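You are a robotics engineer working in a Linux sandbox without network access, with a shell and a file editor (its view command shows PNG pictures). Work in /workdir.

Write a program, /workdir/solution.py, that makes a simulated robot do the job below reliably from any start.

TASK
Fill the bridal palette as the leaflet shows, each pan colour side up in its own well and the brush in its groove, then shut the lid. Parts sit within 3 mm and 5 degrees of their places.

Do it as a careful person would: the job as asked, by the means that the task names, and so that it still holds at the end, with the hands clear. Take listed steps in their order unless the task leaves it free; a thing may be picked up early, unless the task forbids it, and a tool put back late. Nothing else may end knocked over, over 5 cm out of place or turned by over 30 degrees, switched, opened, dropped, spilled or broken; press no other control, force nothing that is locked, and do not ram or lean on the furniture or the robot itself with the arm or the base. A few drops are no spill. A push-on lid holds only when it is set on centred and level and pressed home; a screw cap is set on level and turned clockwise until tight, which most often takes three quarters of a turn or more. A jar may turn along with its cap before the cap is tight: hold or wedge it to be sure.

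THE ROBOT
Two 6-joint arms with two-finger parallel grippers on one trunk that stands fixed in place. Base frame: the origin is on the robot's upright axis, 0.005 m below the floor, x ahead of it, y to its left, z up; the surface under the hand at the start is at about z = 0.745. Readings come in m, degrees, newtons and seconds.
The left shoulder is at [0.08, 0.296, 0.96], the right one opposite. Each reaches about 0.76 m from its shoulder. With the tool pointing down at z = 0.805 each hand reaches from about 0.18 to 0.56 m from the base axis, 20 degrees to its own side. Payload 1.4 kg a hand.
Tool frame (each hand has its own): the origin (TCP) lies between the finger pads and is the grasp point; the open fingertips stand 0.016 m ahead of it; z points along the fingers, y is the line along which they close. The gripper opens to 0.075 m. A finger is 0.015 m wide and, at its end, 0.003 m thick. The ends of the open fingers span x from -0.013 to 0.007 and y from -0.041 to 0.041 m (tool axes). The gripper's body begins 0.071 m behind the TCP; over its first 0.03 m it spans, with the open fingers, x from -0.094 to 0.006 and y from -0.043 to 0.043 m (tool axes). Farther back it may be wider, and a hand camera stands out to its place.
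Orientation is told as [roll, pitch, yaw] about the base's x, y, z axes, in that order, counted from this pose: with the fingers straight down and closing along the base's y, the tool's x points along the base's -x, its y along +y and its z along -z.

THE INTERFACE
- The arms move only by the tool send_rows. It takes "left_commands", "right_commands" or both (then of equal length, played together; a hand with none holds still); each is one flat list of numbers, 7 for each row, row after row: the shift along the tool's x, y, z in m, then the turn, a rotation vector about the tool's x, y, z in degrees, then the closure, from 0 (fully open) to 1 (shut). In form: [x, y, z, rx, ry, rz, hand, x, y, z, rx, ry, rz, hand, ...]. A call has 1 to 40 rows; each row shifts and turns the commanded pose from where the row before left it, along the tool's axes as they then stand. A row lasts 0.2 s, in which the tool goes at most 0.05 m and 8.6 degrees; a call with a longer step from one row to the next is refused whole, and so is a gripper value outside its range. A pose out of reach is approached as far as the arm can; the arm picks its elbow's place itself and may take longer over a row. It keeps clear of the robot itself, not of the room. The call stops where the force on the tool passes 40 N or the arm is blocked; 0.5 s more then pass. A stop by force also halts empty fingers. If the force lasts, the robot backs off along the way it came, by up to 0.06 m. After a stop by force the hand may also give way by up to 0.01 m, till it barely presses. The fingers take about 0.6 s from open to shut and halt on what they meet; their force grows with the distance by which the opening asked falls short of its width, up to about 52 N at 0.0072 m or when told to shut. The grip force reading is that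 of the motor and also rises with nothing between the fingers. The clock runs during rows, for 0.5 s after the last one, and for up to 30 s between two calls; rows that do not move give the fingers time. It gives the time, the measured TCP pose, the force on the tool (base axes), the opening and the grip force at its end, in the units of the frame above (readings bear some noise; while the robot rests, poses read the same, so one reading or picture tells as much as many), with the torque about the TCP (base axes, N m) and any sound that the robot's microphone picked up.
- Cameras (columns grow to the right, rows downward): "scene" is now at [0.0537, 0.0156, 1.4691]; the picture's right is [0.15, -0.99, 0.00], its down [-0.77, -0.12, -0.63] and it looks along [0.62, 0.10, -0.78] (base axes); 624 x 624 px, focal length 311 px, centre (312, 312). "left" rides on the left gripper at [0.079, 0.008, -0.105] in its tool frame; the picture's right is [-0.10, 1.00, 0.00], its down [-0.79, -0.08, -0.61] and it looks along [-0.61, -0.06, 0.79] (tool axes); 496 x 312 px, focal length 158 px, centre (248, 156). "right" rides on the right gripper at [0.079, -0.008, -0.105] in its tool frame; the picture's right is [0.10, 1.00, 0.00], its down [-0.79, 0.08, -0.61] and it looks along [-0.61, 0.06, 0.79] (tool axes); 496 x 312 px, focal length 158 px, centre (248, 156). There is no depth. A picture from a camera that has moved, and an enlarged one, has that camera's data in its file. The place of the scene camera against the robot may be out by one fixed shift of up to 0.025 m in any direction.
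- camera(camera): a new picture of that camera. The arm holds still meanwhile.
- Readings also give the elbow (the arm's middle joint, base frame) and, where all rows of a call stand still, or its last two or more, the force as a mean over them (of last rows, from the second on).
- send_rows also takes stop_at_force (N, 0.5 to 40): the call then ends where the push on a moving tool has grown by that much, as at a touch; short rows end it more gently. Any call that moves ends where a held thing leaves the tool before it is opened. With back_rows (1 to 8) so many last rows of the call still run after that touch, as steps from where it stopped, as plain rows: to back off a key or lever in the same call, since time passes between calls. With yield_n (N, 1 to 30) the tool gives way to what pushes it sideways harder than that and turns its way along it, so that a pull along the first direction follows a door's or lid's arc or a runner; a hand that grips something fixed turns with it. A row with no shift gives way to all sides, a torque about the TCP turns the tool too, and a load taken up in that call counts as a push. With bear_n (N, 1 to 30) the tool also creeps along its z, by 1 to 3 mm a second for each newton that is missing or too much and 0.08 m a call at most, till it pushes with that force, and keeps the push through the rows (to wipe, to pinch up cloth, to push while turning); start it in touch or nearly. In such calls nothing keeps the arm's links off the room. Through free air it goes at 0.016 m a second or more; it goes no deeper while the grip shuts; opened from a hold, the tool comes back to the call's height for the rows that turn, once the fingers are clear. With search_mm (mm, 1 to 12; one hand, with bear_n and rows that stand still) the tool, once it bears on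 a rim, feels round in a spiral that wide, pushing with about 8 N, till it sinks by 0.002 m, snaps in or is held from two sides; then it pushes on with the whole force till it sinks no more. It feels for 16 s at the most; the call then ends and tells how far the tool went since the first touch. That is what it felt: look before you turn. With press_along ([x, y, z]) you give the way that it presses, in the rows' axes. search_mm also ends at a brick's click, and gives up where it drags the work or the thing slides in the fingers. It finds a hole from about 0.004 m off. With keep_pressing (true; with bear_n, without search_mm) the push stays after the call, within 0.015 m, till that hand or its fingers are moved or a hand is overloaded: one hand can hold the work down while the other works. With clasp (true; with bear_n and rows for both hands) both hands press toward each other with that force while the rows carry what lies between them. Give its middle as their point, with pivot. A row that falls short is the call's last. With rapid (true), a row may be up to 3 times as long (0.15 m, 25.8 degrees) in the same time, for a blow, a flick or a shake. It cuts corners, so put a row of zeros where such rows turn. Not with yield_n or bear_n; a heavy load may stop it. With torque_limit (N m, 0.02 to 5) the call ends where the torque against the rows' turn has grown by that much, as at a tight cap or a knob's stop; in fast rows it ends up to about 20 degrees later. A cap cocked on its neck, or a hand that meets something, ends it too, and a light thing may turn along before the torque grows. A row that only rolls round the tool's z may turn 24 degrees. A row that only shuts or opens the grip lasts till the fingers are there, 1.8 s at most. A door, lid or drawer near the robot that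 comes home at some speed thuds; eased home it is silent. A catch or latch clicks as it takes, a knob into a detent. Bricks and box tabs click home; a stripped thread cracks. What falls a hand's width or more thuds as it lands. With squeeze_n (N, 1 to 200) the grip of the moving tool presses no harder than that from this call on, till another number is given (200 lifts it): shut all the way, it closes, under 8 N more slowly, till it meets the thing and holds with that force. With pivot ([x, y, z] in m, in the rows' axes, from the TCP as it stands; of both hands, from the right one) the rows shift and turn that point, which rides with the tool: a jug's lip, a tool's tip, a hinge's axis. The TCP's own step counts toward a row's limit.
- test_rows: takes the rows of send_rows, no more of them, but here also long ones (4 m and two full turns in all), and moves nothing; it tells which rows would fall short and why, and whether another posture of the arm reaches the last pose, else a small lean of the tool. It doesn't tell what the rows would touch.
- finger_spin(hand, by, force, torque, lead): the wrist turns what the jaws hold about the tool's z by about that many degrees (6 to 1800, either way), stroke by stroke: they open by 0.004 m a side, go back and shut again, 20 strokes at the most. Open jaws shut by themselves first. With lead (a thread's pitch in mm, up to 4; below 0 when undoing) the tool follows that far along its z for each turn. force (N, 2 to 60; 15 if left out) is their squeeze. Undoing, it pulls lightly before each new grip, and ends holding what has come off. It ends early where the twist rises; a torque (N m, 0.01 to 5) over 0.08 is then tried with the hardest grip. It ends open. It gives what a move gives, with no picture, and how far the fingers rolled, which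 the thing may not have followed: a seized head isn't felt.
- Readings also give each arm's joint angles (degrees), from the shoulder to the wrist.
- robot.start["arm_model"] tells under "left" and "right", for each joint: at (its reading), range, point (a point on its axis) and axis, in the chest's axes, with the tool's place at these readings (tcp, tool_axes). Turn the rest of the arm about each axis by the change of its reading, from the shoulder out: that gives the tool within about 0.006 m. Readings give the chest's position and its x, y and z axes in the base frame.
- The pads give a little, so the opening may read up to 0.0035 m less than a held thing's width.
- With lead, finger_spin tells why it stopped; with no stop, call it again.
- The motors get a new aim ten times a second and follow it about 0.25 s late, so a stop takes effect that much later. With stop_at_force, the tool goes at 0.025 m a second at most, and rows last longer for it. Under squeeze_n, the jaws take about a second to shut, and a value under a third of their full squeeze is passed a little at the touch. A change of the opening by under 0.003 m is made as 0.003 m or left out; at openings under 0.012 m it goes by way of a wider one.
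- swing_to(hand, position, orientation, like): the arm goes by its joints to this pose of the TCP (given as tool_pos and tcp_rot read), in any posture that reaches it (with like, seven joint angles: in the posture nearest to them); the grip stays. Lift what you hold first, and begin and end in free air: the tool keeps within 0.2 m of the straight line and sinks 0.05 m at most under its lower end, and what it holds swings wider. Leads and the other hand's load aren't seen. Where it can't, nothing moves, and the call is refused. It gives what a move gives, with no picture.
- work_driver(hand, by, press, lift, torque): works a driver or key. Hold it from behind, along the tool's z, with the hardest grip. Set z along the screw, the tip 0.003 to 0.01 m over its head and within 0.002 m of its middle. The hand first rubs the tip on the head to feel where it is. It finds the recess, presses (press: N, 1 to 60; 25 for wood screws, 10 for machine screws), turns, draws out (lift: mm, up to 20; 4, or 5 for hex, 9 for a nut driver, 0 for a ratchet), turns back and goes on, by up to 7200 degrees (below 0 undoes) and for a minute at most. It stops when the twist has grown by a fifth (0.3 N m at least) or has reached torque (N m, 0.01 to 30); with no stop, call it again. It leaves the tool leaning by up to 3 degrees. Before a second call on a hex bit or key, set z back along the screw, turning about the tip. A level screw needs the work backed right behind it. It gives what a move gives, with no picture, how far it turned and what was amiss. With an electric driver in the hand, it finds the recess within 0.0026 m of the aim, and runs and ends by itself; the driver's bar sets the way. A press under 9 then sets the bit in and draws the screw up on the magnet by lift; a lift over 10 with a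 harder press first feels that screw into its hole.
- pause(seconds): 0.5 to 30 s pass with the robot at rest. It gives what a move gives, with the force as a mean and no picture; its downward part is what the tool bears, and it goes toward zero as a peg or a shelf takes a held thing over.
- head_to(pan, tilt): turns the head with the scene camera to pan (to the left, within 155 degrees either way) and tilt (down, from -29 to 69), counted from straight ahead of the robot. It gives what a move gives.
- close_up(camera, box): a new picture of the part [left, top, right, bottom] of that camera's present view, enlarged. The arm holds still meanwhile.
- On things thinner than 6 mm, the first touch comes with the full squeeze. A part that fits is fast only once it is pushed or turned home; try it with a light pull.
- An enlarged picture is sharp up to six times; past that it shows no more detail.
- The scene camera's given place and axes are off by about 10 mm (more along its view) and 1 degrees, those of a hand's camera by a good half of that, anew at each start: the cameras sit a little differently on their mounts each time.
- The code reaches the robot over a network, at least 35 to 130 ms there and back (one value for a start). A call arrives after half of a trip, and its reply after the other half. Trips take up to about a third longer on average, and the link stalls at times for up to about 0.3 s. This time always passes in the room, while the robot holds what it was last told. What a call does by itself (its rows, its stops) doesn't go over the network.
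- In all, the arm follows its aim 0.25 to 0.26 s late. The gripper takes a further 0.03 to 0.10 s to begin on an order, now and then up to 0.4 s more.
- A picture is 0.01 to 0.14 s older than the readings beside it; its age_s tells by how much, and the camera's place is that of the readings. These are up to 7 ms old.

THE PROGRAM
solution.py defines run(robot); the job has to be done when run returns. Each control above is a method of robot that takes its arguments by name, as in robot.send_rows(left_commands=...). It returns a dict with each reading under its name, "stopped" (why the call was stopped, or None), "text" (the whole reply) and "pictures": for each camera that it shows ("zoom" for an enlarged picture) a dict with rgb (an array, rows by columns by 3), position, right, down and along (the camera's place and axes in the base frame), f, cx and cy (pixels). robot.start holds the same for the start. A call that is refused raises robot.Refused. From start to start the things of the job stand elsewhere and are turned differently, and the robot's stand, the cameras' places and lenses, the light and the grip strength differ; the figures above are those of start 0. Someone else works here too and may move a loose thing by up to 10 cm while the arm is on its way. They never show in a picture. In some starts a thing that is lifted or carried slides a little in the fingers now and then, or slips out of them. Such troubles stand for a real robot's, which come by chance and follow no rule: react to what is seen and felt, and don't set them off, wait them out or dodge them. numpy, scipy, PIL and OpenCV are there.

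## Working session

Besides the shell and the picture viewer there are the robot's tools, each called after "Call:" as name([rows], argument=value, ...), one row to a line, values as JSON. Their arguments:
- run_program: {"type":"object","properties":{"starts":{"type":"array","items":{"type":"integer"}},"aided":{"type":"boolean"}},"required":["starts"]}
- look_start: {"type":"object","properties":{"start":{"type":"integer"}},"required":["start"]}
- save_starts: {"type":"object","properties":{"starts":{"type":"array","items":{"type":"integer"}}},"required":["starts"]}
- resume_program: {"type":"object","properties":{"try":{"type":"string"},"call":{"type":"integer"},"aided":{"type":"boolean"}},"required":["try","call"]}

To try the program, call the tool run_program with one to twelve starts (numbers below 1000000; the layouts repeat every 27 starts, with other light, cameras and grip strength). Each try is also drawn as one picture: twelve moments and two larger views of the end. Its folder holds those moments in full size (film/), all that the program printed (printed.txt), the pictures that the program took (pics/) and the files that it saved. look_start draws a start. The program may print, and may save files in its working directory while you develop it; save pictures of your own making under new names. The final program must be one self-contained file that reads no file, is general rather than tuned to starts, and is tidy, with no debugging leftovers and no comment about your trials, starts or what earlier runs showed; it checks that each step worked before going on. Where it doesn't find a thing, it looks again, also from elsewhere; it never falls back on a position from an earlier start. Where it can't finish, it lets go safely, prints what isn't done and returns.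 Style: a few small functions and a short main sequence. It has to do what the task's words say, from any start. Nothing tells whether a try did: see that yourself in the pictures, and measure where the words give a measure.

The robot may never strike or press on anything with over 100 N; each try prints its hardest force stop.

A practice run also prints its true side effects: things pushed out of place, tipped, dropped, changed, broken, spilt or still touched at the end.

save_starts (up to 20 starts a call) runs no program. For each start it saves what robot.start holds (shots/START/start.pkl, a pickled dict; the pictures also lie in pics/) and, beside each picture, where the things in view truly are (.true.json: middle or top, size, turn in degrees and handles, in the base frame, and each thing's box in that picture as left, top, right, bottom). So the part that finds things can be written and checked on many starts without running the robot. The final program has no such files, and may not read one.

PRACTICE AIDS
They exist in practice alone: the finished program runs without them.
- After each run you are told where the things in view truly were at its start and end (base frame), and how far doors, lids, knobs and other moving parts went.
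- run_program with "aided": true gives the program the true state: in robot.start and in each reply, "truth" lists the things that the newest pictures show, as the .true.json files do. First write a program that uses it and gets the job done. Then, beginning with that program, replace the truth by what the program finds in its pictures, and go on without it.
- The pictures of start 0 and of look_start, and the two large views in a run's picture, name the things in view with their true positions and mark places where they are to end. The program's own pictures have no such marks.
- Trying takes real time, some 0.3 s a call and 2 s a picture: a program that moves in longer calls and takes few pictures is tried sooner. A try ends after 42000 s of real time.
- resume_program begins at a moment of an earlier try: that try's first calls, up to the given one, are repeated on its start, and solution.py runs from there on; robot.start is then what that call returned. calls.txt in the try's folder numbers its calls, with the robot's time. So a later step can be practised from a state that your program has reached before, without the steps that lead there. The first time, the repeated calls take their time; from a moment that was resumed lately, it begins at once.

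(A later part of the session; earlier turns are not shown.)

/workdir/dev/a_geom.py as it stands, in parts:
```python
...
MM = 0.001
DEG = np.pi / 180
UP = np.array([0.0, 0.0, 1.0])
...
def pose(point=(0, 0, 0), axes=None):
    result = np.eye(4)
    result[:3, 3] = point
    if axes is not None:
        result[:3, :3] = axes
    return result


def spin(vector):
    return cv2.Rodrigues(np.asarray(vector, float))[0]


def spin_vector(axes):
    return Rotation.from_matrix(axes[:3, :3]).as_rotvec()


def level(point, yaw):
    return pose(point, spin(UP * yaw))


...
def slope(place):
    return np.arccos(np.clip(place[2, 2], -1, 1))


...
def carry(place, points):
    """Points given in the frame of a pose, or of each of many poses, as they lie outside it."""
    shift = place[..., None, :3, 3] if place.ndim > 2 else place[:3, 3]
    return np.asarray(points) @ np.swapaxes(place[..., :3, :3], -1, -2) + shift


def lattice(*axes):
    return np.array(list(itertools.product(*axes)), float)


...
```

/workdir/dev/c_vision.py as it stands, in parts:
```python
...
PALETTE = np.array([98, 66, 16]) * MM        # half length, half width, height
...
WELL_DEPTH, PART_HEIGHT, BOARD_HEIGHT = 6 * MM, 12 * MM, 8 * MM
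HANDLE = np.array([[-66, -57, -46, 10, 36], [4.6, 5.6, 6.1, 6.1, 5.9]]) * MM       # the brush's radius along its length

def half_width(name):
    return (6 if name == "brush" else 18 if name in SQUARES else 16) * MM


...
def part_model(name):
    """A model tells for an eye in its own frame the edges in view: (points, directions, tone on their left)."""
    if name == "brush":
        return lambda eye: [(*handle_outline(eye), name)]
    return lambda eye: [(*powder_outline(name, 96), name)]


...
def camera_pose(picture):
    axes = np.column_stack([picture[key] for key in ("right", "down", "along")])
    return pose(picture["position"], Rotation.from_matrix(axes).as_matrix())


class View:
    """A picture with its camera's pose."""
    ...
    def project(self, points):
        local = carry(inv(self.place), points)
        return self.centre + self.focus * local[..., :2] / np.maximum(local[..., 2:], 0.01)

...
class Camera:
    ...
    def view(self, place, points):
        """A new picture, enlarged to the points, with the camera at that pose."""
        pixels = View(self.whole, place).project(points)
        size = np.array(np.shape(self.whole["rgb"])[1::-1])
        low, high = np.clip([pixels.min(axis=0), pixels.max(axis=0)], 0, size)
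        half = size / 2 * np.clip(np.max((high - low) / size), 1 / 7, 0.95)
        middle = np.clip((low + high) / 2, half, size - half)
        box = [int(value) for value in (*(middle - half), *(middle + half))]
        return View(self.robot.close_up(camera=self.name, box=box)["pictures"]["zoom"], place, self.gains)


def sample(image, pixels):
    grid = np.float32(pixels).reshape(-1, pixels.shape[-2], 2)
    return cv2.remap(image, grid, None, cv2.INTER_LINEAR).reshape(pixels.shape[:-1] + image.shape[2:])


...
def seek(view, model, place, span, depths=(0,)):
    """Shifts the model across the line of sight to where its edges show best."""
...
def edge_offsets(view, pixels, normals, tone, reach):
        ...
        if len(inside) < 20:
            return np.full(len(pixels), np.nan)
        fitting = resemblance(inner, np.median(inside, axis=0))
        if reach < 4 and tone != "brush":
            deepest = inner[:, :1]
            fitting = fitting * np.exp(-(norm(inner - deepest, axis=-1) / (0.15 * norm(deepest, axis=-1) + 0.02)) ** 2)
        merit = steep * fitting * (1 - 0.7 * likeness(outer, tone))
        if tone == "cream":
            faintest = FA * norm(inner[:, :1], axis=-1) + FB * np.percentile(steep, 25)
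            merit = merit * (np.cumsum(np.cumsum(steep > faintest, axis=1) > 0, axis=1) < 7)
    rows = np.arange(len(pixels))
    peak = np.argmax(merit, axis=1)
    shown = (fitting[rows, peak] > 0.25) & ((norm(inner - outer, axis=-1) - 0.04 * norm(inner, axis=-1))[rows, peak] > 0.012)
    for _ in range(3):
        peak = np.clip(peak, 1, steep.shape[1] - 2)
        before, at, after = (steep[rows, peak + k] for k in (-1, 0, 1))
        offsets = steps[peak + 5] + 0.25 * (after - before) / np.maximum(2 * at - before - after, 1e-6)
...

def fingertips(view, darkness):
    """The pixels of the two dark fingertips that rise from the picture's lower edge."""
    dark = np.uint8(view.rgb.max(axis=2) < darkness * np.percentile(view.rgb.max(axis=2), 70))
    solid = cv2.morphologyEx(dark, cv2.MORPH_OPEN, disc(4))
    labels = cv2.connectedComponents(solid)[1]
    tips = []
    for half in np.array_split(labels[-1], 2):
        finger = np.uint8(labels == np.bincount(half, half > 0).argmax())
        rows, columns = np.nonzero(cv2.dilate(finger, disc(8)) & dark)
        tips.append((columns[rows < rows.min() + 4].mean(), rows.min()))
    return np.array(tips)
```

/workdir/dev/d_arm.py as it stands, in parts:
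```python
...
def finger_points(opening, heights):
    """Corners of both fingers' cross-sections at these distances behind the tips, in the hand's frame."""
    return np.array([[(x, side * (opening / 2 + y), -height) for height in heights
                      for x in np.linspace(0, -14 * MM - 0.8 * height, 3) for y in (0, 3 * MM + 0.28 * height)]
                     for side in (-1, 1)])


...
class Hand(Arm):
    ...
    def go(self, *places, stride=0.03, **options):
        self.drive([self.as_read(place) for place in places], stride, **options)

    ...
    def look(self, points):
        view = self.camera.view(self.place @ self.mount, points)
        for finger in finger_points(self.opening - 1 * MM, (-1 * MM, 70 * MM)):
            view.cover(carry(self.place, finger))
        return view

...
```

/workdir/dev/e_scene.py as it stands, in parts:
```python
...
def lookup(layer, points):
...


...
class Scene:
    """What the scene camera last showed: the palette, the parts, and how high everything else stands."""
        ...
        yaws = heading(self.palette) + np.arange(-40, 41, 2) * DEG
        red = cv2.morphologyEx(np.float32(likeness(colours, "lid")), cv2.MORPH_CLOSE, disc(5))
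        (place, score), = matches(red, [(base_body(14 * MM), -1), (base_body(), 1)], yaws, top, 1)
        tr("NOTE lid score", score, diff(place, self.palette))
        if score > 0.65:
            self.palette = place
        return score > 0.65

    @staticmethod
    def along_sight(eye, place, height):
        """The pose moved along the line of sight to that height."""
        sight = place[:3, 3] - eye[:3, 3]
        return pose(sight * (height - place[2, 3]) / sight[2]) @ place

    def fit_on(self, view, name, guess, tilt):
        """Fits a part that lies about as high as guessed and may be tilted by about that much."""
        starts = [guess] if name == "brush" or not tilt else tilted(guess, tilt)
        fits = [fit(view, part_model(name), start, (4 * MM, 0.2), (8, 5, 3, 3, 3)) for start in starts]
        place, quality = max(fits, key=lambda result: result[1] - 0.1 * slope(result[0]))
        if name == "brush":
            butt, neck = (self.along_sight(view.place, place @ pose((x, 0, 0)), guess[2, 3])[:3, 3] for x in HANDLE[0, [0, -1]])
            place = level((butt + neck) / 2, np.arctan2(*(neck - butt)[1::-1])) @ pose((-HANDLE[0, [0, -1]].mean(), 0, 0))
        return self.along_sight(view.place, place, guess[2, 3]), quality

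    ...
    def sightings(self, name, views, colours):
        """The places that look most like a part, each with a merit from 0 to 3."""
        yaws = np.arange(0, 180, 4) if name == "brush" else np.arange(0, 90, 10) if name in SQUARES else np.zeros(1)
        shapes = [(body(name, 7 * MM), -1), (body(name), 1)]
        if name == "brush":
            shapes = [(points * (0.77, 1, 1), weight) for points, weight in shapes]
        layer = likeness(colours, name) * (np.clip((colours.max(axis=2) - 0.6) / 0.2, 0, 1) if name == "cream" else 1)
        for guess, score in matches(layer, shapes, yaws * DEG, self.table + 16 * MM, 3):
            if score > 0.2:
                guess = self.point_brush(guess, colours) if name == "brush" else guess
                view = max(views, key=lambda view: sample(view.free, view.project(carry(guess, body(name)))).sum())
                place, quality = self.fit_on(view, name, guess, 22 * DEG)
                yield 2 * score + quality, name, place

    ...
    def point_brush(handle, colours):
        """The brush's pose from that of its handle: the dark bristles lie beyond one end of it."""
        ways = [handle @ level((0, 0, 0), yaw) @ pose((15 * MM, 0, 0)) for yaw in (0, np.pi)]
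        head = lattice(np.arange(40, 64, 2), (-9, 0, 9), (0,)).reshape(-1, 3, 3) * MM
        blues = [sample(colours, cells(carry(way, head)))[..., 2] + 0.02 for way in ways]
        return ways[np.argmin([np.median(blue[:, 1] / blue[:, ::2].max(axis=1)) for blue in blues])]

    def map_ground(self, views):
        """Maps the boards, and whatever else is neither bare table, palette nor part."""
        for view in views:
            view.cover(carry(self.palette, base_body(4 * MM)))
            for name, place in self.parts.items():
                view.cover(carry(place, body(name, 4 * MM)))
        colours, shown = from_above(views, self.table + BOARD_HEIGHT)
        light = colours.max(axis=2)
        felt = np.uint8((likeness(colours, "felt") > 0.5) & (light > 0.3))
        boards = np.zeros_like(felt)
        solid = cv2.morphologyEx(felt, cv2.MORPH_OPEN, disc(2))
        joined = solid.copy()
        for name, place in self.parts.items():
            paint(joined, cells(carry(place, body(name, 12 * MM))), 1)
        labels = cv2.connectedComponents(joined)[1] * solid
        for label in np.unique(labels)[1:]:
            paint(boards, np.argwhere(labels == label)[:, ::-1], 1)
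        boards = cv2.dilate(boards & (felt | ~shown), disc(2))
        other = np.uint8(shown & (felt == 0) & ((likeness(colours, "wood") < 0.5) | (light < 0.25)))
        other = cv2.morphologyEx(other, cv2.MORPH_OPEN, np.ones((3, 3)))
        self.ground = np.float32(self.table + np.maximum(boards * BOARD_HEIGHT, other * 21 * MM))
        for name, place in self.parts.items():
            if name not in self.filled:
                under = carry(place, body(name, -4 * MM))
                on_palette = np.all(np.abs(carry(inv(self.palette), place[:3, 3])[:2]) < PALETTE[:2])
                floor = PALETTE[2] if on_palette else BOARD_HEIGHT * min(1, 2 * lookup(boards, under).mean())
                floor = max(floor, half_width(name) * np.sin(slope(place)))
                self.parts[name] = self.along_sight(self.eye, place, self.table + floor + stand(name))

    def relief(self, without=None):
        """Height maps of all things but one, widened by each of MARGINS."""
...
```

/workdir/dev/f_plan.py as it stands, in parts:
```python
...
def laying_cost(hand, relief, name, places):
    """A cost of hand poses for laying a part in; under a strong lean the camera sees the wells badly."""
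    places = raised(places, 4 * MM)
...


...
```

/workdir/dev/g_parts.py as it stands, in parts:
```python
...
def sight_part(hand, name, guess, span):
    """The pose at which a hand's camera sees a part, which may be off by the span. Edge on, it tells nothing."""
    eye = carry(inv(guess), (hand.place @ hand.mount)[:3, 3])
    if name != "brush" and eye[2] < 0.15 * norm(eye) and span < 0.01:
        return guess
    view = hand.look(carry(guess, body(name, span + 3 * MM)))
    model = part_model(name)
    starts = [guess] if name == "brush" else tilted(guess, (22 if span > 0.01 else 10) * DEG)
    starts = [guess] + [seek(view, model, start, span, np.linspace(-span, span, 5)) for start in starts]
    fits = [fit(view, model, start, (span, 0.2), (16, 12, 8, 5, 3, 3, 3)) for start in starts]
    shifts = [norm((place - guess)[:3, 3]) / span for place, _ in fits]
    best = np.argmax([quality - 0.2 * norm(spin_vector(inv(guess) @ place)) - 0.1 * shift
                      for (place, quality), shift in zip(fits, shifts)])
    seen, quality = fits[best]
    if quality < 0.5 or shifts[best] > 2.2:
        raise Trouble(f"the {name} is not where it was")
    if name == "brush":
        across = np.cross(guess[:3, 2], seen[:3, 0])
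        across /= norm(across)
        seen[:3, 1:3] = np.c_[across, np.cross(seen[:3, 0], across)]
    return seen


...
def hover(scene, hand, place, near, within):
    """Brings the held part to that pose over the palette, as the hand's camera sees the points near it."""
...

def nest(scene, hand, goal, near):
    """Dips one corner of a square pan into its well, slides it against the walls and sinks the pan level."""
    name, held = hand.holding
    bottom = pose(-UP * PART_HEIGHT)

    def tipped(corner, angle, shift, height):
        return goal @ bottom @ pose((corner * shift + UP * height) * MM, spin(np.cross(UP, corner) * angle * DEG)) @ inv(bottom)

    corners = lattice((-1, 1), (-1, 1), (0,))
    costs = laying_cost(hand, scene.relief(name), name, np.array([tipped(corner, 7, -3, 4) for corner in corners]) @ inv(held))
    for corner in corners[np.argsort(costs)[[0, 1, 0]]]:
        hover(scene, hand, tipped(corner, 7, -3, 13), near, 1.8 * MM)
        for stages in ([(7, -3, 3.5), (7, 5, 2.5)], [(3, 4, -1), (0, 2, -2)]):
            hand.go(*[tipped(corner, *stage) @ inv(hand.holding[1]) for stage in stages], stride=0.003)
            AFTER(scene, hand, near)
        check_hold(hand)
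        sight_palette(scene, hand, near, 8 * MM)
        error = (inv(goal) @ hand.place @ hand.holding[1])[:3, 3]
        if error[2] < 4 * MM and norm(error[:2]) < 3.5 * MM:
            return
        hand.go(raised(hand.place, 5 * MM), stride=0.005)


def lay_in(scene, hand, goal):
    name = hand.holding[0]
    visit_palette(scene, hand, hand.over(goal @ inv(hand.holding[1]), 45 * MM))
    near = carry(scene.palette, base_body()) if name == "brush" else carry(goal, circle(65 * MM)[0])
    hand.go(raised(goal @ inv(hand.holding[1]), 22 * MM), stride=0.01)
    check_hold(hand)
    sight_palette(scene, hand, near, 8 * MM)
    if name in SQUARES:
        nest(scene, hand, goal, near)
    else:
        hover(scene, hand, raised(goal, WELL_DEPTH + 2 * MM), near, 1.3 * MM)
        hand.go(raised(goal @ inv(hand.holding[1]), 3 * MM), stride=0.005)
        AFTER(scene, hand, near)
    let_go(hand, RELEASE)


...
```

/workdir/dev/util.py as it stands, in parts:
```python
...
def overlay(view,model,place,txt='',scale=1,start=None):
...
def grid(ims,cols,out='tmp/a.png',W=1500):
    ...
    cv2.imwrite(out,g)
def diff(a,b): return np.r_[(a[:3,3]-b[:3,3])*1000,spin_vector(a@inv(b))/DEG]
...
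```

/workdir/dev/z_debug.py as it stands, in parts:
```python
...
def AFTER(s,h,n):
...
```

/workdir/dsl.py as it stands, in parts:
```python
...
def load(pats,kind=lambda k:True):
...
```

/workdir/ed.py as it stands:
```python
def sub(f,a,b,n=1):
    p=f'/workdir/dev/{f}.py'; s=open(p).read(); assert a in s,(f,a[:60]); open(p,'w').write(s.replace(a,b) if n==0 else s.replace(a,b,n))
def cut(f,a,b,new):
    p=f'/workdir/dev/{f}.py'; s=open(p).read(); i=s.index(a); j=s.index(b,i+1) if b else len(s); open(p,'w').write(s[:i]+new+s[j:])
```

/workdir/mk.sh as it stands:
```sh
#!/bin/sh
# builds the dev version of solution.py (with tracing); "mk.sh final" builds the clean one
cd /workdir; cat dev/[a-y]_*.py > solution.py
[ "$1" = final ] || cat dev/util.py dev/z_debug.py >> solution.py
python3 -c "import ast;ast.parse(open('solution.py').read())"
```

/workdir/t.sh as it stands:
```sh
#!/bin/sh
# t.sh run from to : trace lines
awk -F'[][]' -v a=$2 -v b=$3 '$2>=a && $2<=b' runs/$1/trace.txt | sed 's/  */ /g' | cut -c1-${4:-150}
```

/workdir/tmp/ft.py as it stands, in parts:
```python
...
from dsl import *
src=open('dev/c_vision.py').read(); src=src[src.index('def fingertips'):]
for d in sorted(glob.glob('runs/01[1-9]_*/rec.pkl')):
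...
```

```bash
cd /workdir && python3 - <<'E'
from ed import *
sub('c_vision','FA * norm','0.025 * norm'); sub('c_vision','FB * np','3.5 * np')
sub('d_arm','finger_points(self.opening - 1 * MM, (-1 * MM, 70 * MM))','finger_points(self.opening + (3 if self.holding and self.opening > 20 * MM else -1) * MM, (-1 * MM, 70 * MM))')
sub('g_parts','quality - 0.2 * norm(spin_vector(inv(guess) @ place)) - 0.1 * shift','quality - (0.2 if span > 0.01 else 0.6) * norm(spin_vector(inv(guess) @ place)) - 0.1 * shift')
cut('g_parts','def nest(','def lay_in','''def nest(scene, hand, goal, near):
    """Dips one corner of a square pan into its well and slides it against the walls there."""
    name, held = hand.holding
    bottom = pose(-UP * PART_HEIGHT)

    def tipped(corner, shift, height):
        return goal @ bottom @ pose((corner * shift + UP * height) * MM, spin(np.cross(UP, corner) * 8 * DEG)) @ inv(bottom)

    corners = lattice((-1, 1), (-1, 1), (0,))
    places = np.array([tipped(corner, -3, 4) for corner in corners]) @ inv(held)
    corner = corners[np.argmin(laying_cost(hand, scene.relief(name), name, places))]
    hover(scene, hand, tipped(corner, -3, 14), near, 1.8 * MM)
    for shift, height in ((-3, 4), (5, 3)):
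        hand.go(tipped(corner, shift, height) @ inv(held), stride=0.003)
        AFTER(scene, hand, near)


''')
sub('e_scene','''                floor = PALETTE[2] if on_palette else BOARD_HEIGHT * min(1, 2 * lookup(boards, under).mean())
                floor = max(floor, half_width(name) * np.sin(slope(place)))
''','''                dip = half_width(name) * np.sin(slope(place))
                floor = PALETTE[2] - min(dip, WELL_DEPTH / 2) if on_palette else max(dip, BOARD_HEIGHT * min(1, 2 * lookup(boards, under).mean()))
''')
E
python3 tmp/hb.py u 'runs/01[569]_*' | tail -6; cat tmp/bg.py; ./t.sh 019_start2 330 420 | grep -v 'pal q' | head -30
```

```text
fail 019_2:314
fail 019_6:299
round 60 median [ 0.28 -0.01  0.07] mad [0.5 0.5 0.6] n>3 0
cream 29 median [-0.18 -0.32 -0.04] mad [0.86 0.8  0.71] n>3 3
pink 30 median [-0.06 -0.09  0.26] mad [0.64 0.45 0.33] n>3 0
brush 16 median [-0.91 -0.18  1.03] mad [0.9  0.66 1.07] n>3 2
# best_grip costs at a call of a replay: bg.py run call
import sys; sys.path.insert(0,'.'); A=sys.argv; __name__='x'
exec(open('replay.py').read())
_bg=best_grip
def best_grip(scene,hands,name,part,relief,rc):
    if len(_REC)==int(A[2]):
        holds,awk=grips(name); print(diff(inv(scene.palette)@part,seat(name)))
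        for h in hands:
            for k,H in enumerate(holds[::max(1,len(holds)//8)]):
                c=np.array([crowding(relief,part@H,o) for o in 2*half_width(name)+ROOMS]); t=c+awk+h.strain(part@H); r,i=np.unravel_index(t.argmin(),t.shape)
                print(h.side,_hp(part@H[i]),'room',r,'crowd %.1f total %.1f'%(c[r,i],t[r,i]))
        sys.exit()
    return _bg(scene,hands,name,part,relief,rc)
run(Replay(A[1]))
[331] part q 0.99 corr [-0.1 0.1 -0.1 0. -0. 0.1] tilt 0.5 tip [-3.33 -0.02 6.73]
[335] part q 1.00 corr [ 0.4 3.2 -0.2 -0.1 -0.1 -0. ] tilt 0.6 tip [-1.26 -0.37 -2.94]
[339] part q 1.00 corr [0.5 0.8 0.4 0.1 0. 0.2] tilt 0.5 tip [-2.06 0.38 -4.35]
[343] part q 0.99 corr [ 0. -0.7 1.1 -0. -0.1 0.2] tilt 0.7 tip [-5.57 1.51 -0.89]
[347] part q 0.99 corr [-0.6 -2.2 -1.3 0.1 0.2 -0.4] tilt 0.5 tip [-2.97 1.04 -5.46]
[351] part q 0.87 corr [-0.3 0.5 0.7 -0.3 0.1 -0.3] tilt 0.5 tip [-1.91 0.73 -4.73]
[351] hold 35.00 [-4.56 -0.24 -2.4 ] seat [-254.5 246.2 18.1] tilt 0.5 yaw -15.5 TRUE [ -0.1 -43.9 0. ] 0
[351] put_down
[351] travel left [0.275, -0.16, 0.808] yaw -80 lean 38 strain 0.04
[356] let_go moved [-0.1 0.3 49.2 -0.1 0.1 -0.2] 47.00 TRUE pink [ -0.1 -43.9 0. ] 0
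[361] survey pal [0.375, -0.009, 0.794] -90.08 missing [] filled 7 [('cream', [-0.2, -0.3], 0)] TRUE pink [ -0.1 -43.9 0. ] 0
[361] PART pink
[361] travel left [0.282, -0.162, 0.854] yaw -80 lean 15 strain 0.20
[363] part q 0.96 corr [-3.1 1.2 3.3 -2.8 0.6 -0.2] tilt 3.0 tip [-0.82 2.25 62.22]
[365] part q 0.93 corr [ 3.1 0.1 -0.3 1.7 0.1 0.1] tilt 1.6 tip [-9.73 8.38 11.23]
[369] part q 0.90 corr [-0. 0.1 -0.1 0.3 -0.4 0.3] tilt 1.1 tip [0.97 3.37 6.49]
[373] part q 0.99 corr [-2.4 -1. 0.3 -0.1 0. -0.3] tilt 1.2 tip [ 0.73 6.55 -8. ]
[377] part q 0.54 corr [ 2.4 -0.3 2. 6.2 0.4 1.1] tilt 5.7 tip [-0.7 5.78 -7.95]
[377] hold 35.40 [-7.73 -0.42 -6.1 ] seat [ 92.4 -127.7 12.7] tilt 5.7 yaw 10.8 TRUE [ -0.1 -43.9 0. ] 0
[377] lay_in
[377] travel left [0.408, -0.074, 0.837] yaw -1 lean 21 strain 0.15
[381] part q 1.00 corr [-0.2 0.3 -1.6 -0.4 -6.2 -0.6] tilt 5.9 tip [-4.83 0.13 -6.85]
[381] hold 35.40 [-6.95 -0.12 -4.68] seat [-0.6 -2. 18.3] tilt 5.9 yaw -0.7 TRUE [-1.8 -2.9 21. ] 6
[396] part q 1.00 corr [ 0.1 -0.1 0.4 0.2 1.9 -0.3] tilt 1.4 tip [-5.43 0.05 -6.86]
[396] hold 35.40 [-7.14 -0.2 -5.05] seat [4.4 3.9 5.7] tilt 1.4 yaw -0.4 TRUE [4.1 2.2 6. ] 2
[405] part q 1.00 corr [0.2 0. 0.1 0.1 1.1 0. ] tilt 0.3 tip [-5.36 0.2 -7.11]
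[405] hold 35.40 [-7.33 -0.18 -5.06] seat [0.8 0.7 4.2] tilt 0.3 yaw -0.4 TRUE [ 1.2 -0.8 5. ] 1
[418] part q 1.00 corr [ 0.2 -0. 0. 0. 0.8 0.1] tilt 1.4 tip [-5.41 -0.02 -7.22]
[418] hold 35.40 [-7.49 -0.2 -5.03] seat [3. 2.7 4.6] tilt 1.4 yaw 0.2 TRUE [3.1 0.2 6. ] 1
```

```bash
cd /workdir && cat > tmp/br.py <<'E'
exec(open('dsl.py').read())
ims=[]
for e in load(['runs/01[569]_*'],lambda k:k=='brush'):
    if e['span']>.02: ims.append(overlay(e['view'],lambda eye:[],e['guess'],e['tag']))
print(len(ims)); grid(ims[:15],3)
E
rm -f tmp/a.png; python3 tmp/br.py; cat replay.py
```

```text
33
# python3 replay.py runs/NNN_startK : replays recorded replies through the present solution.py, output in tmp/rp
import sys,os,pickle,cv2,shutil
_OUT=os.environ.get('OUT','tmp/rp'); shutil.rmtree(_OUT,ignore_errors=True); os.makedirs(_OUT)
exec(compile(open('solution.py').read(),'solution.py','exec'))
class Replay:
    class Refused(Exception): pass
    def __init__(s,d): s.start,s.rec=pickle.load(open(d+'/rec.pkl','rb')); s.i=0
    def __getattr__(s,k):
        def f(**a):
            n,b,r=s.rec[s.i]; assert n==k and a.get('camera')==b.get('camera'),f'diverged at {s.i}'; s.i+=1
            return {**r,'pictures':{c:{**p,'rgb':cv2.imdecode(p['rgb'],1)} for c,p in r['pictures'].items()}}
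        return f
if __name__=='__main__': run(Replay(sys.argv[1]))
```

View /workdir/tmp/a.png

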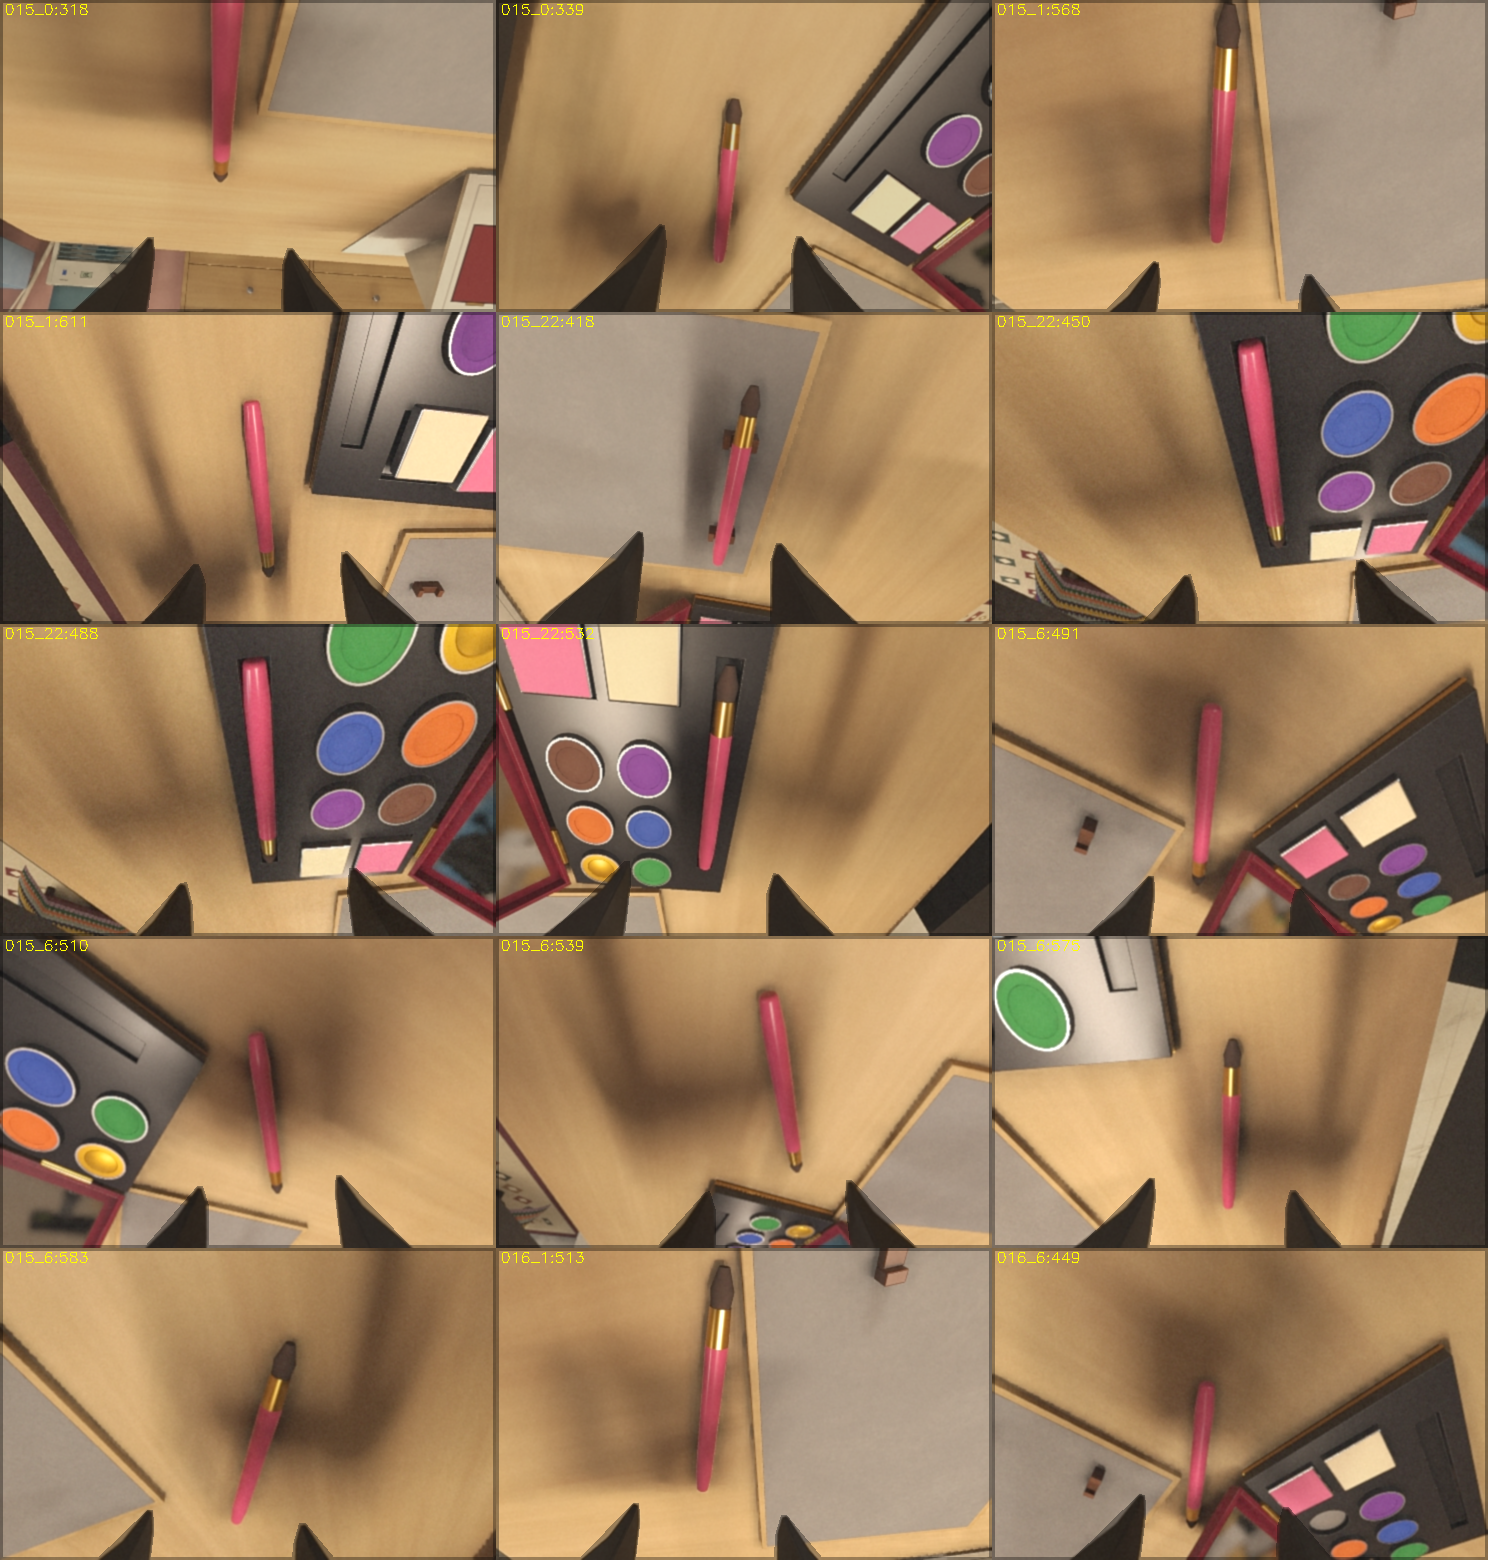

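```bash
cd /workdir && cat tmp/ev.py; ls runs | sed 's/_start.*//' | uniq -c | tr '\n' ' '
```

```text
exec(open('dsl.py').read())
# re-evaluates hand-camera fits on recorded pictures; shows the worst
class H:
    holding=None; place=np.eye(4)
    def look(s,p): return s.v
    def correct(s,p): pass
_fit=fit; F=[]
def fit(v,m,*a): r=_fit(v,m,*a); F.append((r[1],m,r[0])); return r
R={}; W=[]
for e in load(sys.argv[2:],lambda k:sys.argv[1] in('all',k) or (sys.argv[1]=='parts' and k!='pal')):
    h=H(); h.v=e['view']; F.clear()
    try:
        if e['kind']=='pal':
            class S: palette=e['guess']; filled=e['filled']; lid=LID_OPEN
            sight_palette(S,h,None,e['span'])
        else: sight_part(h,e['kind'],e['guess'],e['span'])
    except Trouble: pass
    q,m,X=max(F,key=lambda x:x[0]); k=e['kind']+('W' if e['span']>.02 else ''); R.setdefault(k,[]).append(q); W.append((q,k,e['tag'],overlay(h.v,m,X,f"{e['tag']} {k} {q:.2f}"))); W.sort(key=lambda x:x[0]); del W[60:]
for k,v in sorted(R.items()): print(k,len(v),np.percentile(v,[0,10,50]))
seen=set(); ims=[]
for q,k,t,im in W:
    if (k,t.split(':')[0]) not in seen: seen.add((k,t.split(':')[0])); ims.append(im)
grid(ims[:9],3)
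      1 002       1 004       1 005       3 006       1 007       3 008       1 009       1 010       4 011       3 012       1 013       4 014       4 015       2 016       1 017       1 018       4 019 
```

```bash
cd /workdir && cat > tmp/br2.py <<'E'
exec(open('dsl.py').read())
# brush direction on recorded scene views (truth-seeded fit)
ims=[];R=[]
for d in sum((sorted(glob.glob(a)) for a in sys.argv[1:]),[]):
    s,rec=pickle.load(open(d+'/rec.pkl','rb'))
    class Rb: start=s
    S=Scene(Rb); last=None
    for i,(k,a,r) in enumerate(rec):
        if k!='close_up' or a['camera']!='scene' or a['box'][2]-a['box'][0]<200: continue
        t=[x for x in r.get('truth',[]) if x['name'].endswith('w brush')]
        if not t or (last is not None and norm(np.array(t[0]['centre'])-last)<.003): continue
        p=dict(r['pictures']['zoom']); p['rgb']=cv2.imdecode(p['rgb'],1); v=View(p,camera_pose(p),S.camera.gains)
        g=seek(v,part_model('brush'),level(t[0]['centre'],t[0]['yaw']*DEG),.035); X,q=S.fit_on(v,'brush',g,0)
        if q<.5: continue
        last=np.array(t[0]['centre']); R.append((d[5:]+':'+str(i),v,X))
pickle.dump([(t,v.rgb,v.place,v.focus,v.centre,X) for t,v,X in R],open('tmp/br.pkl','wb'))
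for t,v,X in R:
    P=lattice(np.arange(-20,20,.5),np.arange(-110,80,.5),(0,))[:,[1,0,2]].reshape(80,-1,3)*MM
    im=np.uint8(255*np.clip(sample(v.rgb,v.project(carry(X,P))),0,1))[:,:,::-1].copy(); cv2.putText(im,t,(90,12),0,.4,(0,255,255)); ims.append(im)
grid(ims,4); print(len(R))
E
rm -f tmp/a.png; python3 tmp/br2.py 'runs/01[569]_*'
```

```text
39
```

View /workdir/tmp/a.png

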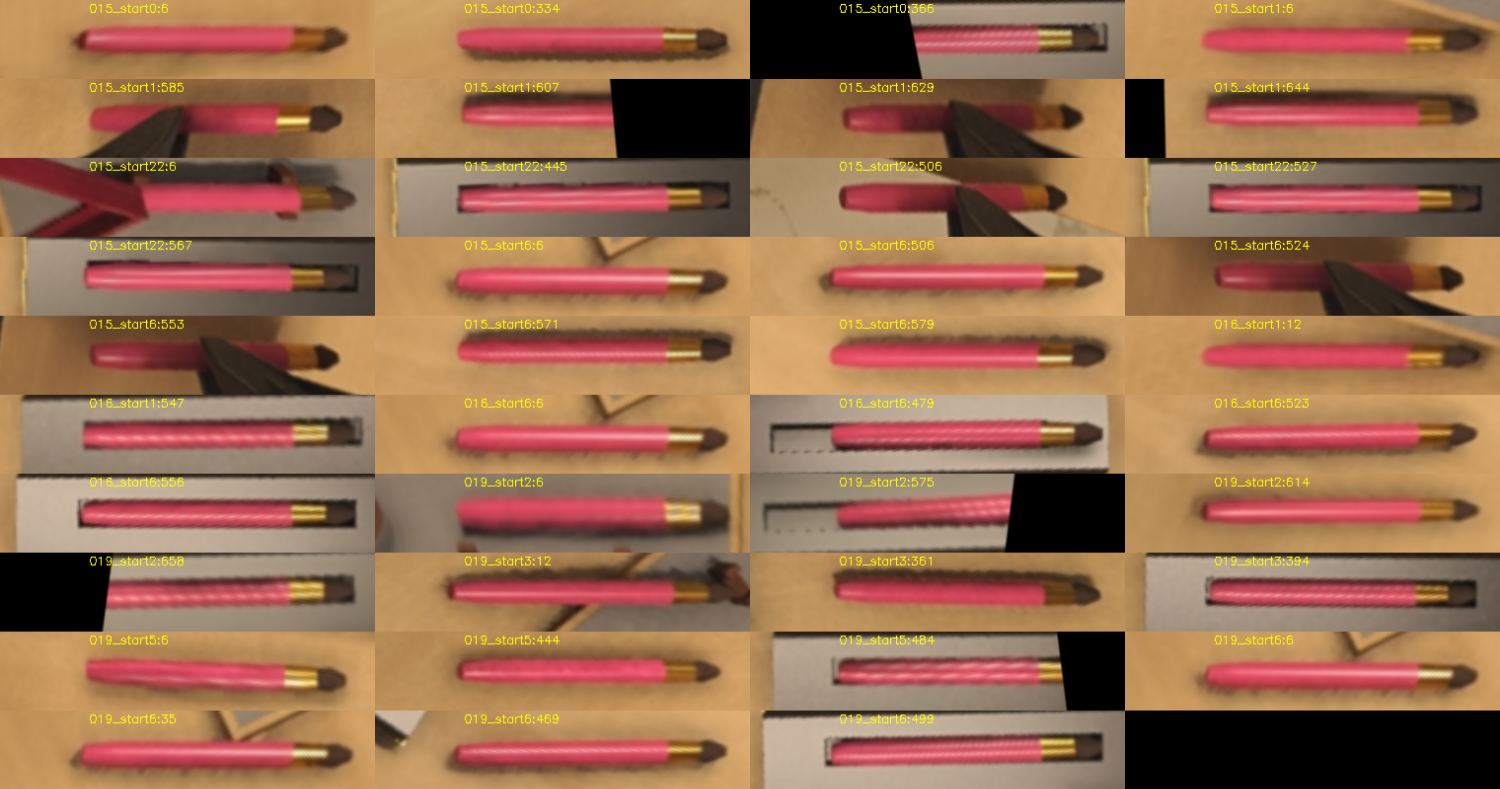

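```bash
cd /workdir && python3 - <<'E'
from ed import *
cut('e_scene','    @staticmethod\n    def point_brush','    def map_ground','')
sub('e_scene','''                guess = self.point_brush(guess, colours) if name == "brush" else guess
''','''                guess = guess @ pose((-HANDLE_MIDDLE * (name == "brush"), 0, 0))
''')
sub('e_scene','''place = level((butt + neck) / 2, np.arctan2(*(neck - butt)[1::-1])) @ pose((-HANDLE[0, [0, -1]].mean(), 0, 0))''',
 '''place = point_brush(view, level((butt + neck) / 2, np.arctan2(*(neck - butt)[1::-1])))''')
sub('c_vision','''

def half_width(name):''','''HANDLE_MIDDLE = -15 * MM


def half_width(name):''')
sub('c_vision','def fingertips(','''def point_brush(view, handle):
    """The brush's pose from that of its handle's middle: its narrow head stands out beyond one of the two ends."""
    ways = [handle @ level((0, 0, 0), yaw) @ pose((-HANDLE_MIDDLE, 0, 0)) for yaw in (0, np.pi)]
    head = lattice(np.arange(39, 62, 2), (-10, 0, 10), (0,)).reshape(-1, 3, 3) * MM
    pixels = view.project(np.array([carry(way, head) for way in ways]))
    colours = np.log(sample(view.rgb, pixels) + 0.05)
    contrast = norm(np.diff(colours, axis=2), axis=3).min(axis=2).clip(0, 0.6)
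    SC.append(np.where(sample(view.free, pixels).min(axis=2) > 0.5, contrast, 0.25).mean(axis=1))
    return ways[np.argmax(np.where(sample(view.free, pixels).min(axis=2) > 0.5, contrast, 0.25).mean(axis=1))]


def fingertips(''')
E
cat > tmp/br3.py <<'E'
exec(open('dsl.py').read()); SC=[]
for t,rgb,pl,f,c,X in pickle.load(open('tmp/br.pkl','rb')):
    v=View(dict(rgb=rgb*255,f=f,cx=c[0]+.5,cy=c[1]+.5),pl); point_brush(v,X@pose((-.015,0,0)))
S=np.array(SC); print(S.min(0),S.max(0),np.sort(S[:,0]-S[:,1])[:6])
E
python3 tmp/br3.py; python3 - <<'E'
from ed import *
cut('c_vision','    SC.append','    return ways','')
E
grep -n HANDLE_MIDDLE -B2 -A2 dev/c_vision.py | head -12
```

```text
[0.21 0.02] [0.6  0.34] [0.11 0.13 0.16 0.2  0.23 0.23]
18-WELL_DEPTH, PART_HEIGHT, BOARD_HEIGHT = 6 * MM, 12 * MM, 8 * MM
19-HANDLE = np.array([[-66, -57, -46, 10, 36], [4.6, 5.6, 6.1, 6.1, 5.9]]) * MM       # the brush's radius along its length
20:HANDLE_MIDDLE = -15 * MM
21-
22-
--
314-def point_brush(view, handle):
315-    """The brush's pose from that of its handle's middle: its narrow head stands out beyond one of the two ends."""
316:    ways = [handle @ level((0, 0, 0), yaw) @ pose((-HANDLE_MIDDLE, 0, 0)) for yaw in (0, np.pi)]
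317-    head = lattice(np.arange(39, 62, 2), (-10, 0, 10), (0,)).reshape(-1, 3, 3) * MM
318-    pixels = view.project(np.array([carry(way, head) for way in ways]))
```

```bash
cd /workdir && python3 - <<'E'
from ed import *
sub('c_vision','[4.6, 5.6, 6.1, 6.1, 5.9]','[4.7, 5.7, 6.15, 6.15, 5.95]')
E
./mk.sh
```

```text
(no output)
```

Call:
run_program(starts=[8,9,10,11], aided=true)

```text
start 8: the program ran to its end; ended at 899 s after 653 calls; force stops 0; side effects: none; picture: runs/020_start8/film.png
truly, at the start (base frame, m): bridal palette middle [0.487, 0.01, 0.758], turned -89.0 degrees; eyeshadow pan middle [0.616, -0.143, 0.764], turned 36.0 degrees; eyeshadow pan middle [0.425, 0.291, 0.764], turned 108.0 degrees; eyeshadow pan middle [0.648, -0.212, 0.76], turned -168.0 degrees; eyeshadow pan middle [0.58, 0.226, 0.764], turned -103.0 degrees; eyeshadow pan middle [0.488, 0.248, 0.764], turned -136.0 degrees; eyeshadow pan middle [0.493, 0.165, 0.764], turned -48.0 degrees; blusher pan middle [0.574, 0.168, 0.764], turned -10.0 degrees; highlighter pan middle [0.476, -0.326, 0.762], turned 99.0 degrees; eyeshadow brush middle [0.452, -0.282, 0.764], turned -174.0 degrees; brush board middle [0.513, -0.221, 0.76], turned -87.0 degrees; palette lid middle [0.611, 0.012, 0.808], turned to 135.0 degrees (shut 0.0, open 135.0); pan board middle [0.488, 0.228, 0.754], turned -87.0 degrees
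truly, at the end (base frame, m): bridal palette middle [0.391, 0.001, 0.758], turned -88.0 degrees; eyeshadow pan middle [0.426, 0.074, 0.766], turned 47.0 degrees; eyeshadow pan middle [0.428, 0.032, 0.766], turned 61.0 degrees; eyeshadow pan middle [0.43, -0.01, 0.766], turned -127.0 degrees; eyeshadow pan middle [0.384, 0.073, 0.766], turned -125.0 degrees; eyeshadow pan middle [0.386, 0.03, 0.766], turned -166.0 degrees; eyeshadow pan middle [0.387, -0.011, 0.766], turned -45.0 degrees; blusher pan middle [0.432, -0.062, 0.766], turned 92.0 degrees; highlighter pan middle [0.387, -0.064, 0.766], turned 92.0 degrees; eyeshadow brush middle [0.343, -0.001, 0.766], turned -88.0 degrees; pan board middle [0.488, 0.228, 0.754], turned -87.0 degrees; brush board middle [0.513, -0.221, 0.76], turned -87.0 degrees
truly, parts that move: palette lid turns from 0 (shut) to 135 (open) degrees: 135 at the start, 135 to 135 on the way, 135 at the end
Not done: the brush is not laid in, the lid is not shut. Last trouble: the fingers do not get round the brush.

start 9: the program ran to its end; ended at 646 s after 433 calls; force stops 0; side effects: none; picture: runs/020_start9/film.png
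truly, at the start (base frame, m): bridal palette middle [0.464, -0.075, 0.743], turned -94.0 degrees; eyeshadow pan middle [0.553, -0.394, 0.749], turned -54.0 degrees; eyeshadow pan middle [0.413, 0.164, 0.749], turned 9.0 degrees; eyeshadow pan middle [0.558, -0.295, 0.749], turned 19.0 degrees; eyeshadow pan middle [0.478, 0.123, 0.749], turned 27.0 degrees; eyeshadow pan middle [0.404, 0.093, 0.749], turned -52.0 degrees; eyeshadow pan middle [0.503, 0.175, 0.749], turned 103.0 degrees; blusher pan middle [0.587, 0.199, 0.749], turned -73.0 degrees; highlighter pan middle [0.408, -0.399, 0.746], turned -15.0 degrees; eyeshadow brush middle [0.404, -0.25, 0.749], turned 53.0 degrees; pan board middle [0.502, 0.148, 0.739], turned -94.0 degrees; palette lid middle [0.588, -0.084, 0.793], turned to 135.0 degrees (shut 0.0, open 135.0); brush board middle [0.467, -0.299, 0.746], turned -98.0 degrees
truly, at the end (base frame, m): bridal palette middle [0.381, -0.066, 0.743], turned -91.0 degrees; eyeshadow pan middle [0.419, 0.006, 0.751], turned -4.0 degrees; eyeshadow pan middle [0.419, -0.036, 0.751], turned -6.0 degrees; eyeshadow pan middle [0.418, -0.078, 0.751], turned 37.0 degrees; eyeshadow pan middle [0.378, 0.007, 0.751], turned -4.0 degrees; eyeshadow pan middle [0.377, -0.035, 0.751], turned -74.0 degrees; eyeshadow pan middle [0.377, -0.078, 0.751], turned 44.0 degrees; blusher pan middle [0.418, -0.13, 0.751], turned -91.0 degrees; highlighter pan middle [0.374, -0.131, 0.751], turned -1.0 degrees; eyeshadow brush middle [0.332, -0.064, 0.751], turned -91.0 degrees; brush board middle [0.467, -0.299, 0.746], turned -98.0 degrees; pan board middle [0.502, 0.148, 0.739], turned -94.0 degrees
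truly, parts that move: palette lid turns from 0 (shut) to 135 (open) degrees: 135 at the start, -0 to 135 on the way, -0 at the end
The palette is filled and its lid is shut.

start 10: the program ran to its end; ended at 817 s after 580 calls; force stops 0; side effects: none; picture: runs/020_start10/film.png
truly, at the start (base frame, m): bridal palette middle [0.514, -0.112, 0.738], turned -87.0 degrees; eyeshadow pan middle [0.502, -0.312, 0.744], turned 131.0 degrees; eyeshadow pan middle [0.479, 0.029, 0.744], turned -85.0 degrees; eyeshadow pan middle [0.516, -0.377, 0.744], turned -166.0 degrees; eyeshadow pan middle [0.531, 0.159, 0.744], turned 130.0 degrees; eyeshadow pan middle [0.54, 0.056, 0.744], turned 0.0 degrees; eyeshadow pan middle [0.612, 0.14, 0.744], turned 157.0 degrees; blusher pan middle [0.593, 0.032, 0.744], turned 109.0 degrees; highlighter pan middle [0.432, -0.337, 0.744], turned 31.0 degrees; eyeshadow brush middle [0.493, -0.45, 0.736], turned -3.0 degrees; pan board middle [0.534, 0.107, 0.734], turned -90.0 degrees; brush board middle [0.516, -0.344, 0.741], turned -92.0 degrees; palette lid middle [0.638, -0.106, 0.789], turned to 135.0 degrees (shut 0.0, open 135.0)
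truly, at the end (base frame, m): bridal palette middle [0.376, -0.108, 0.738], turned -91.0 degrees; eyeshadow pan middle [0.415, -0.037, 0.746], turned -179.0 degrees; eyeshadow pan middle [0.415, -0.079, 0.746], turned -66.0 degrees; eyeshadow pan middle [0.414, -0.121, 0.746], turned -137.0 degrees; eyeshadow pan middle [0.373, -0.036, 0.746], turned 99.0 degrees; eyeshadow pan middle [0.372, -0.079, 0.746], turned 10.0 degrees; eyeshadow pan middle [0.372, -0.121, 0.746], turned 127.0 degrees; blusher pan middle [0.413, -0.174, 0.746], turned -2.0 degrees; highlighter pan middle [0.37, -0.174, 0.746], turned 89.0 degrees; eyeshadow brush middle [0.493, -0.45, 0.736], turned -3.0 degrees; brush board middle [0.516, -0.344, 0.741], turned -92.0 degrees
truly, parts that move: palette lid turns from 0 (shut) to 135 (open) degrees: 135 at the start, 135 to 135 on the way, 135 at the end
Not done: the brush is not laid in, the lid is not shut. Last trouble: the brush is not where it was.

start 11: the program ran to its end; ended at 707 s after 452 calls; force stops 0; side effects: none; picture: runs/020_start11/film.png
truly, at the start (base frame, m): bridal palette middle [0.528, 0.018, 0.748], turned -90.0 degrees; eyeshadow pan middle [0.553, -0.251, 0.754], turned -162.0 degrees; eyeshadow pan middle [0.502, 0.305, 0.754], turned -14.0 degrees; eyeshadow pan middle [0.548, -0.155, 0.754], turned 13.0 degrees; eyeshadow pan middle [0.562, 0.275, 0.754], turned 147.0 degrees; eyeshadow pan middle [0.583, 0.192, 0.754], turned -168.0 degrees; eyeshadow pan middle [0.478, 0.219, 0.754], turned -163.0 degrees; blusher pan middle [0.626, 0.254, 0.754], turned 68.0 degrees; highlighter pan middle [0.457, -0.169, 0.752], turned 79.0 degrees; eyeshadow brush middle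 [0.683, -0.334, 0.746], turned -164.0 degrees; pan board middle [0.555, 0.241, 0.744], turned -85.0 degrees; brush board middle [0.596, -0.207, 0.751], turned -84.0 degrees; palette lid middle [0.652, 0.019, 0.798], turned to 135.0 degrees (shut 0.0, open 135.0)
truly, at the end (base frame, m): bridal palette middle [0.393, -0.036, 0.748], turned -76.0 degrees; eyeshadow pan middle [0.413, 0.044, 0.756], turned -101.0 degrees; eyeshadow pan middle [0.423, 0.003, 0.756], turned -39.0 degrees; eyeshadow pan middle [0.433, -0.038, 0.756], turned -15.0 degrees; eyeshadow pan middle [0.372, 0.033, 0.756], turned 122.0 degrees; eyeshadow pan middle [0.382, -0.007, 0.756], turned 158.0 degrees; eyeshadow pan middle [0.393, -0.048, 0.756], turned -170.0 degrees; blusher pan middle [0.446, -0.089, 0.756], turned 104.0 degrees; highlighter pan middle [0.404, -0.099, 0.756], turned 104.0 degrees; eyeshadow brush middle [0.346, -0.047, 0.756], turned -76.0 degrees; pan board middle [0.555, 0.241, 0.744], turned -85.0 degrees
truly, parts that move: palette lid turns from 0 (shut) to 135 (open) degrees: 135 at the start, -0 to 135 on the way, -0 at the end
The palette is filled and its lid is shut.
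```

```bash
cd /workdir; python3 sm.py runs/020_* | cut -c1-170
```

```text
== runs/020_start10
[9] DRAW to [0.37, -0.096] -90.00 R12 -> 0  [0.375, -0.101, 0.745] -90.15 
[270] pink L41 DOWN L38 -> 7  
[329] brush R21 !![355] the fingers do not get round the brush -> 8  TRUE pink [0.1 0.1 0. ] 0
[360] brush R21 !![385] the fingers do not get round the brush -> 8  TRUE pink [0.1 0.1 0. ] 0
[390] brush R21 !![415] the fingers do not get round the brush -> 8  TRUE pink [0.1 0.1 0. ] 0
 elsewhere -> 8  TRUE pink [0.1 0.1 0. ] 0
[433] brush R21 !![461] the fingers do not get round the brush -> 8  TRUE pink [0.1 0.1 0. ] 0
[466] brush R21 !![492] the fingers do not get round the brush -> 8  TRUE pink [0.1 0.1 0. ] 0
[497] brush R21 !![523] the fingers do not get round the brush -> 8  TRUE pink [0.1 0.1 0. ] 0
[528] brush R21 !![556] the fingers do not get round the brush -> 8  TRUE pink [0.1 0.1 0. ] 0
 elsewhere -> 8  TRUE pink [0.1 0.1 0. ] 0
[574] brush R6 !![578] the brush is not where it was | plain: 34 33 29 39 34 34 38 31
== runs/020_start11
[9] DRAW to [0.37, 0.0] -90.00 L20 -> 0  [0.373, 0.0, 0.787] -89.84 
[167] blue L19 !![171] the blue is not where it was -> 4  TRUE purple [-0.2 0.4 0. ] 0
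[360] LID L20 R13 lid score 0.30  lid score 0.30  !![386] the lid is still open -> 9  TRUE brush [-1.8 0.6 0. ] 15
[389] LID L20 R14 lid score 0.31  lid score 0.31  !![415] the lid is still open -> 9  TRUE brush [-2.1 -0. 0. ] 43
[418] LID R20 L18 lid score 0.90  click lid score 0.91  | plain: 38 32 29 39 29 30 38 34 53
== runs/020_start8
[9] DRAW to [0.37, -0.002] -90.00 L8 -> 0  [0.374, 0.001, 0.795] -88.76 
[29] brown R31 DOWN R38 -> 0  
[286] pink L22 L24 -> 7  TRUE pink [2.2 0.7 3. ] 11
[384] brush R15 R14 -> 8  TRUE brush [-0.1 -0. 0. ] 15
[417] brush L15 !![444] the fingers do not get round the brush -> 8  TRUE brush [-0.1 -0. 0. ] 15
[449] brush L15 !![473] the fingers do not get round the brush -> 8  TRUE brush [-0.1 -0. 0. ] 15
 elsewhere -> 8  TRUE brush [-0.1 -0. 0. ] 15
[491] brush L15 !![515] the fingers do not get round the brush -> 8  TRUE brush [-0.1 -0. 0. ] 15
[520] brush L15 !![546] the fingers do not get round the brush -> 8  TRUE brush [-1.1 -0. 0. ] 15
[551] brush L15 !![575] the fingers do not get round the brush -> 8  TRUE brush [-0.1 -0. 0. ] 15
[580] brush L15 !![608] the fingers do not get round the brush -> 8  TRUE brush [-0.1 -0. 0. ] 15
 elsewhere -> 8  TRUE brush [-0.1 -0. 0. ] 15
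[626] brush L15 !![651] the fingers do not get round the brush | plain: 31 33 46 30 29 33 32 51
== runs/020_start9
[9] DRAW to [0.37, -0.065] -90.00 R4 -> 0  [0.372, -0.066, 0.768] -90.40 
[328] brush R15 DOWN R15 -> 8  
[401] LID L20 R14 lid score 0.86  click lid score 0.90  | plain: 38 37 34 44 37 31 36 42 47
```

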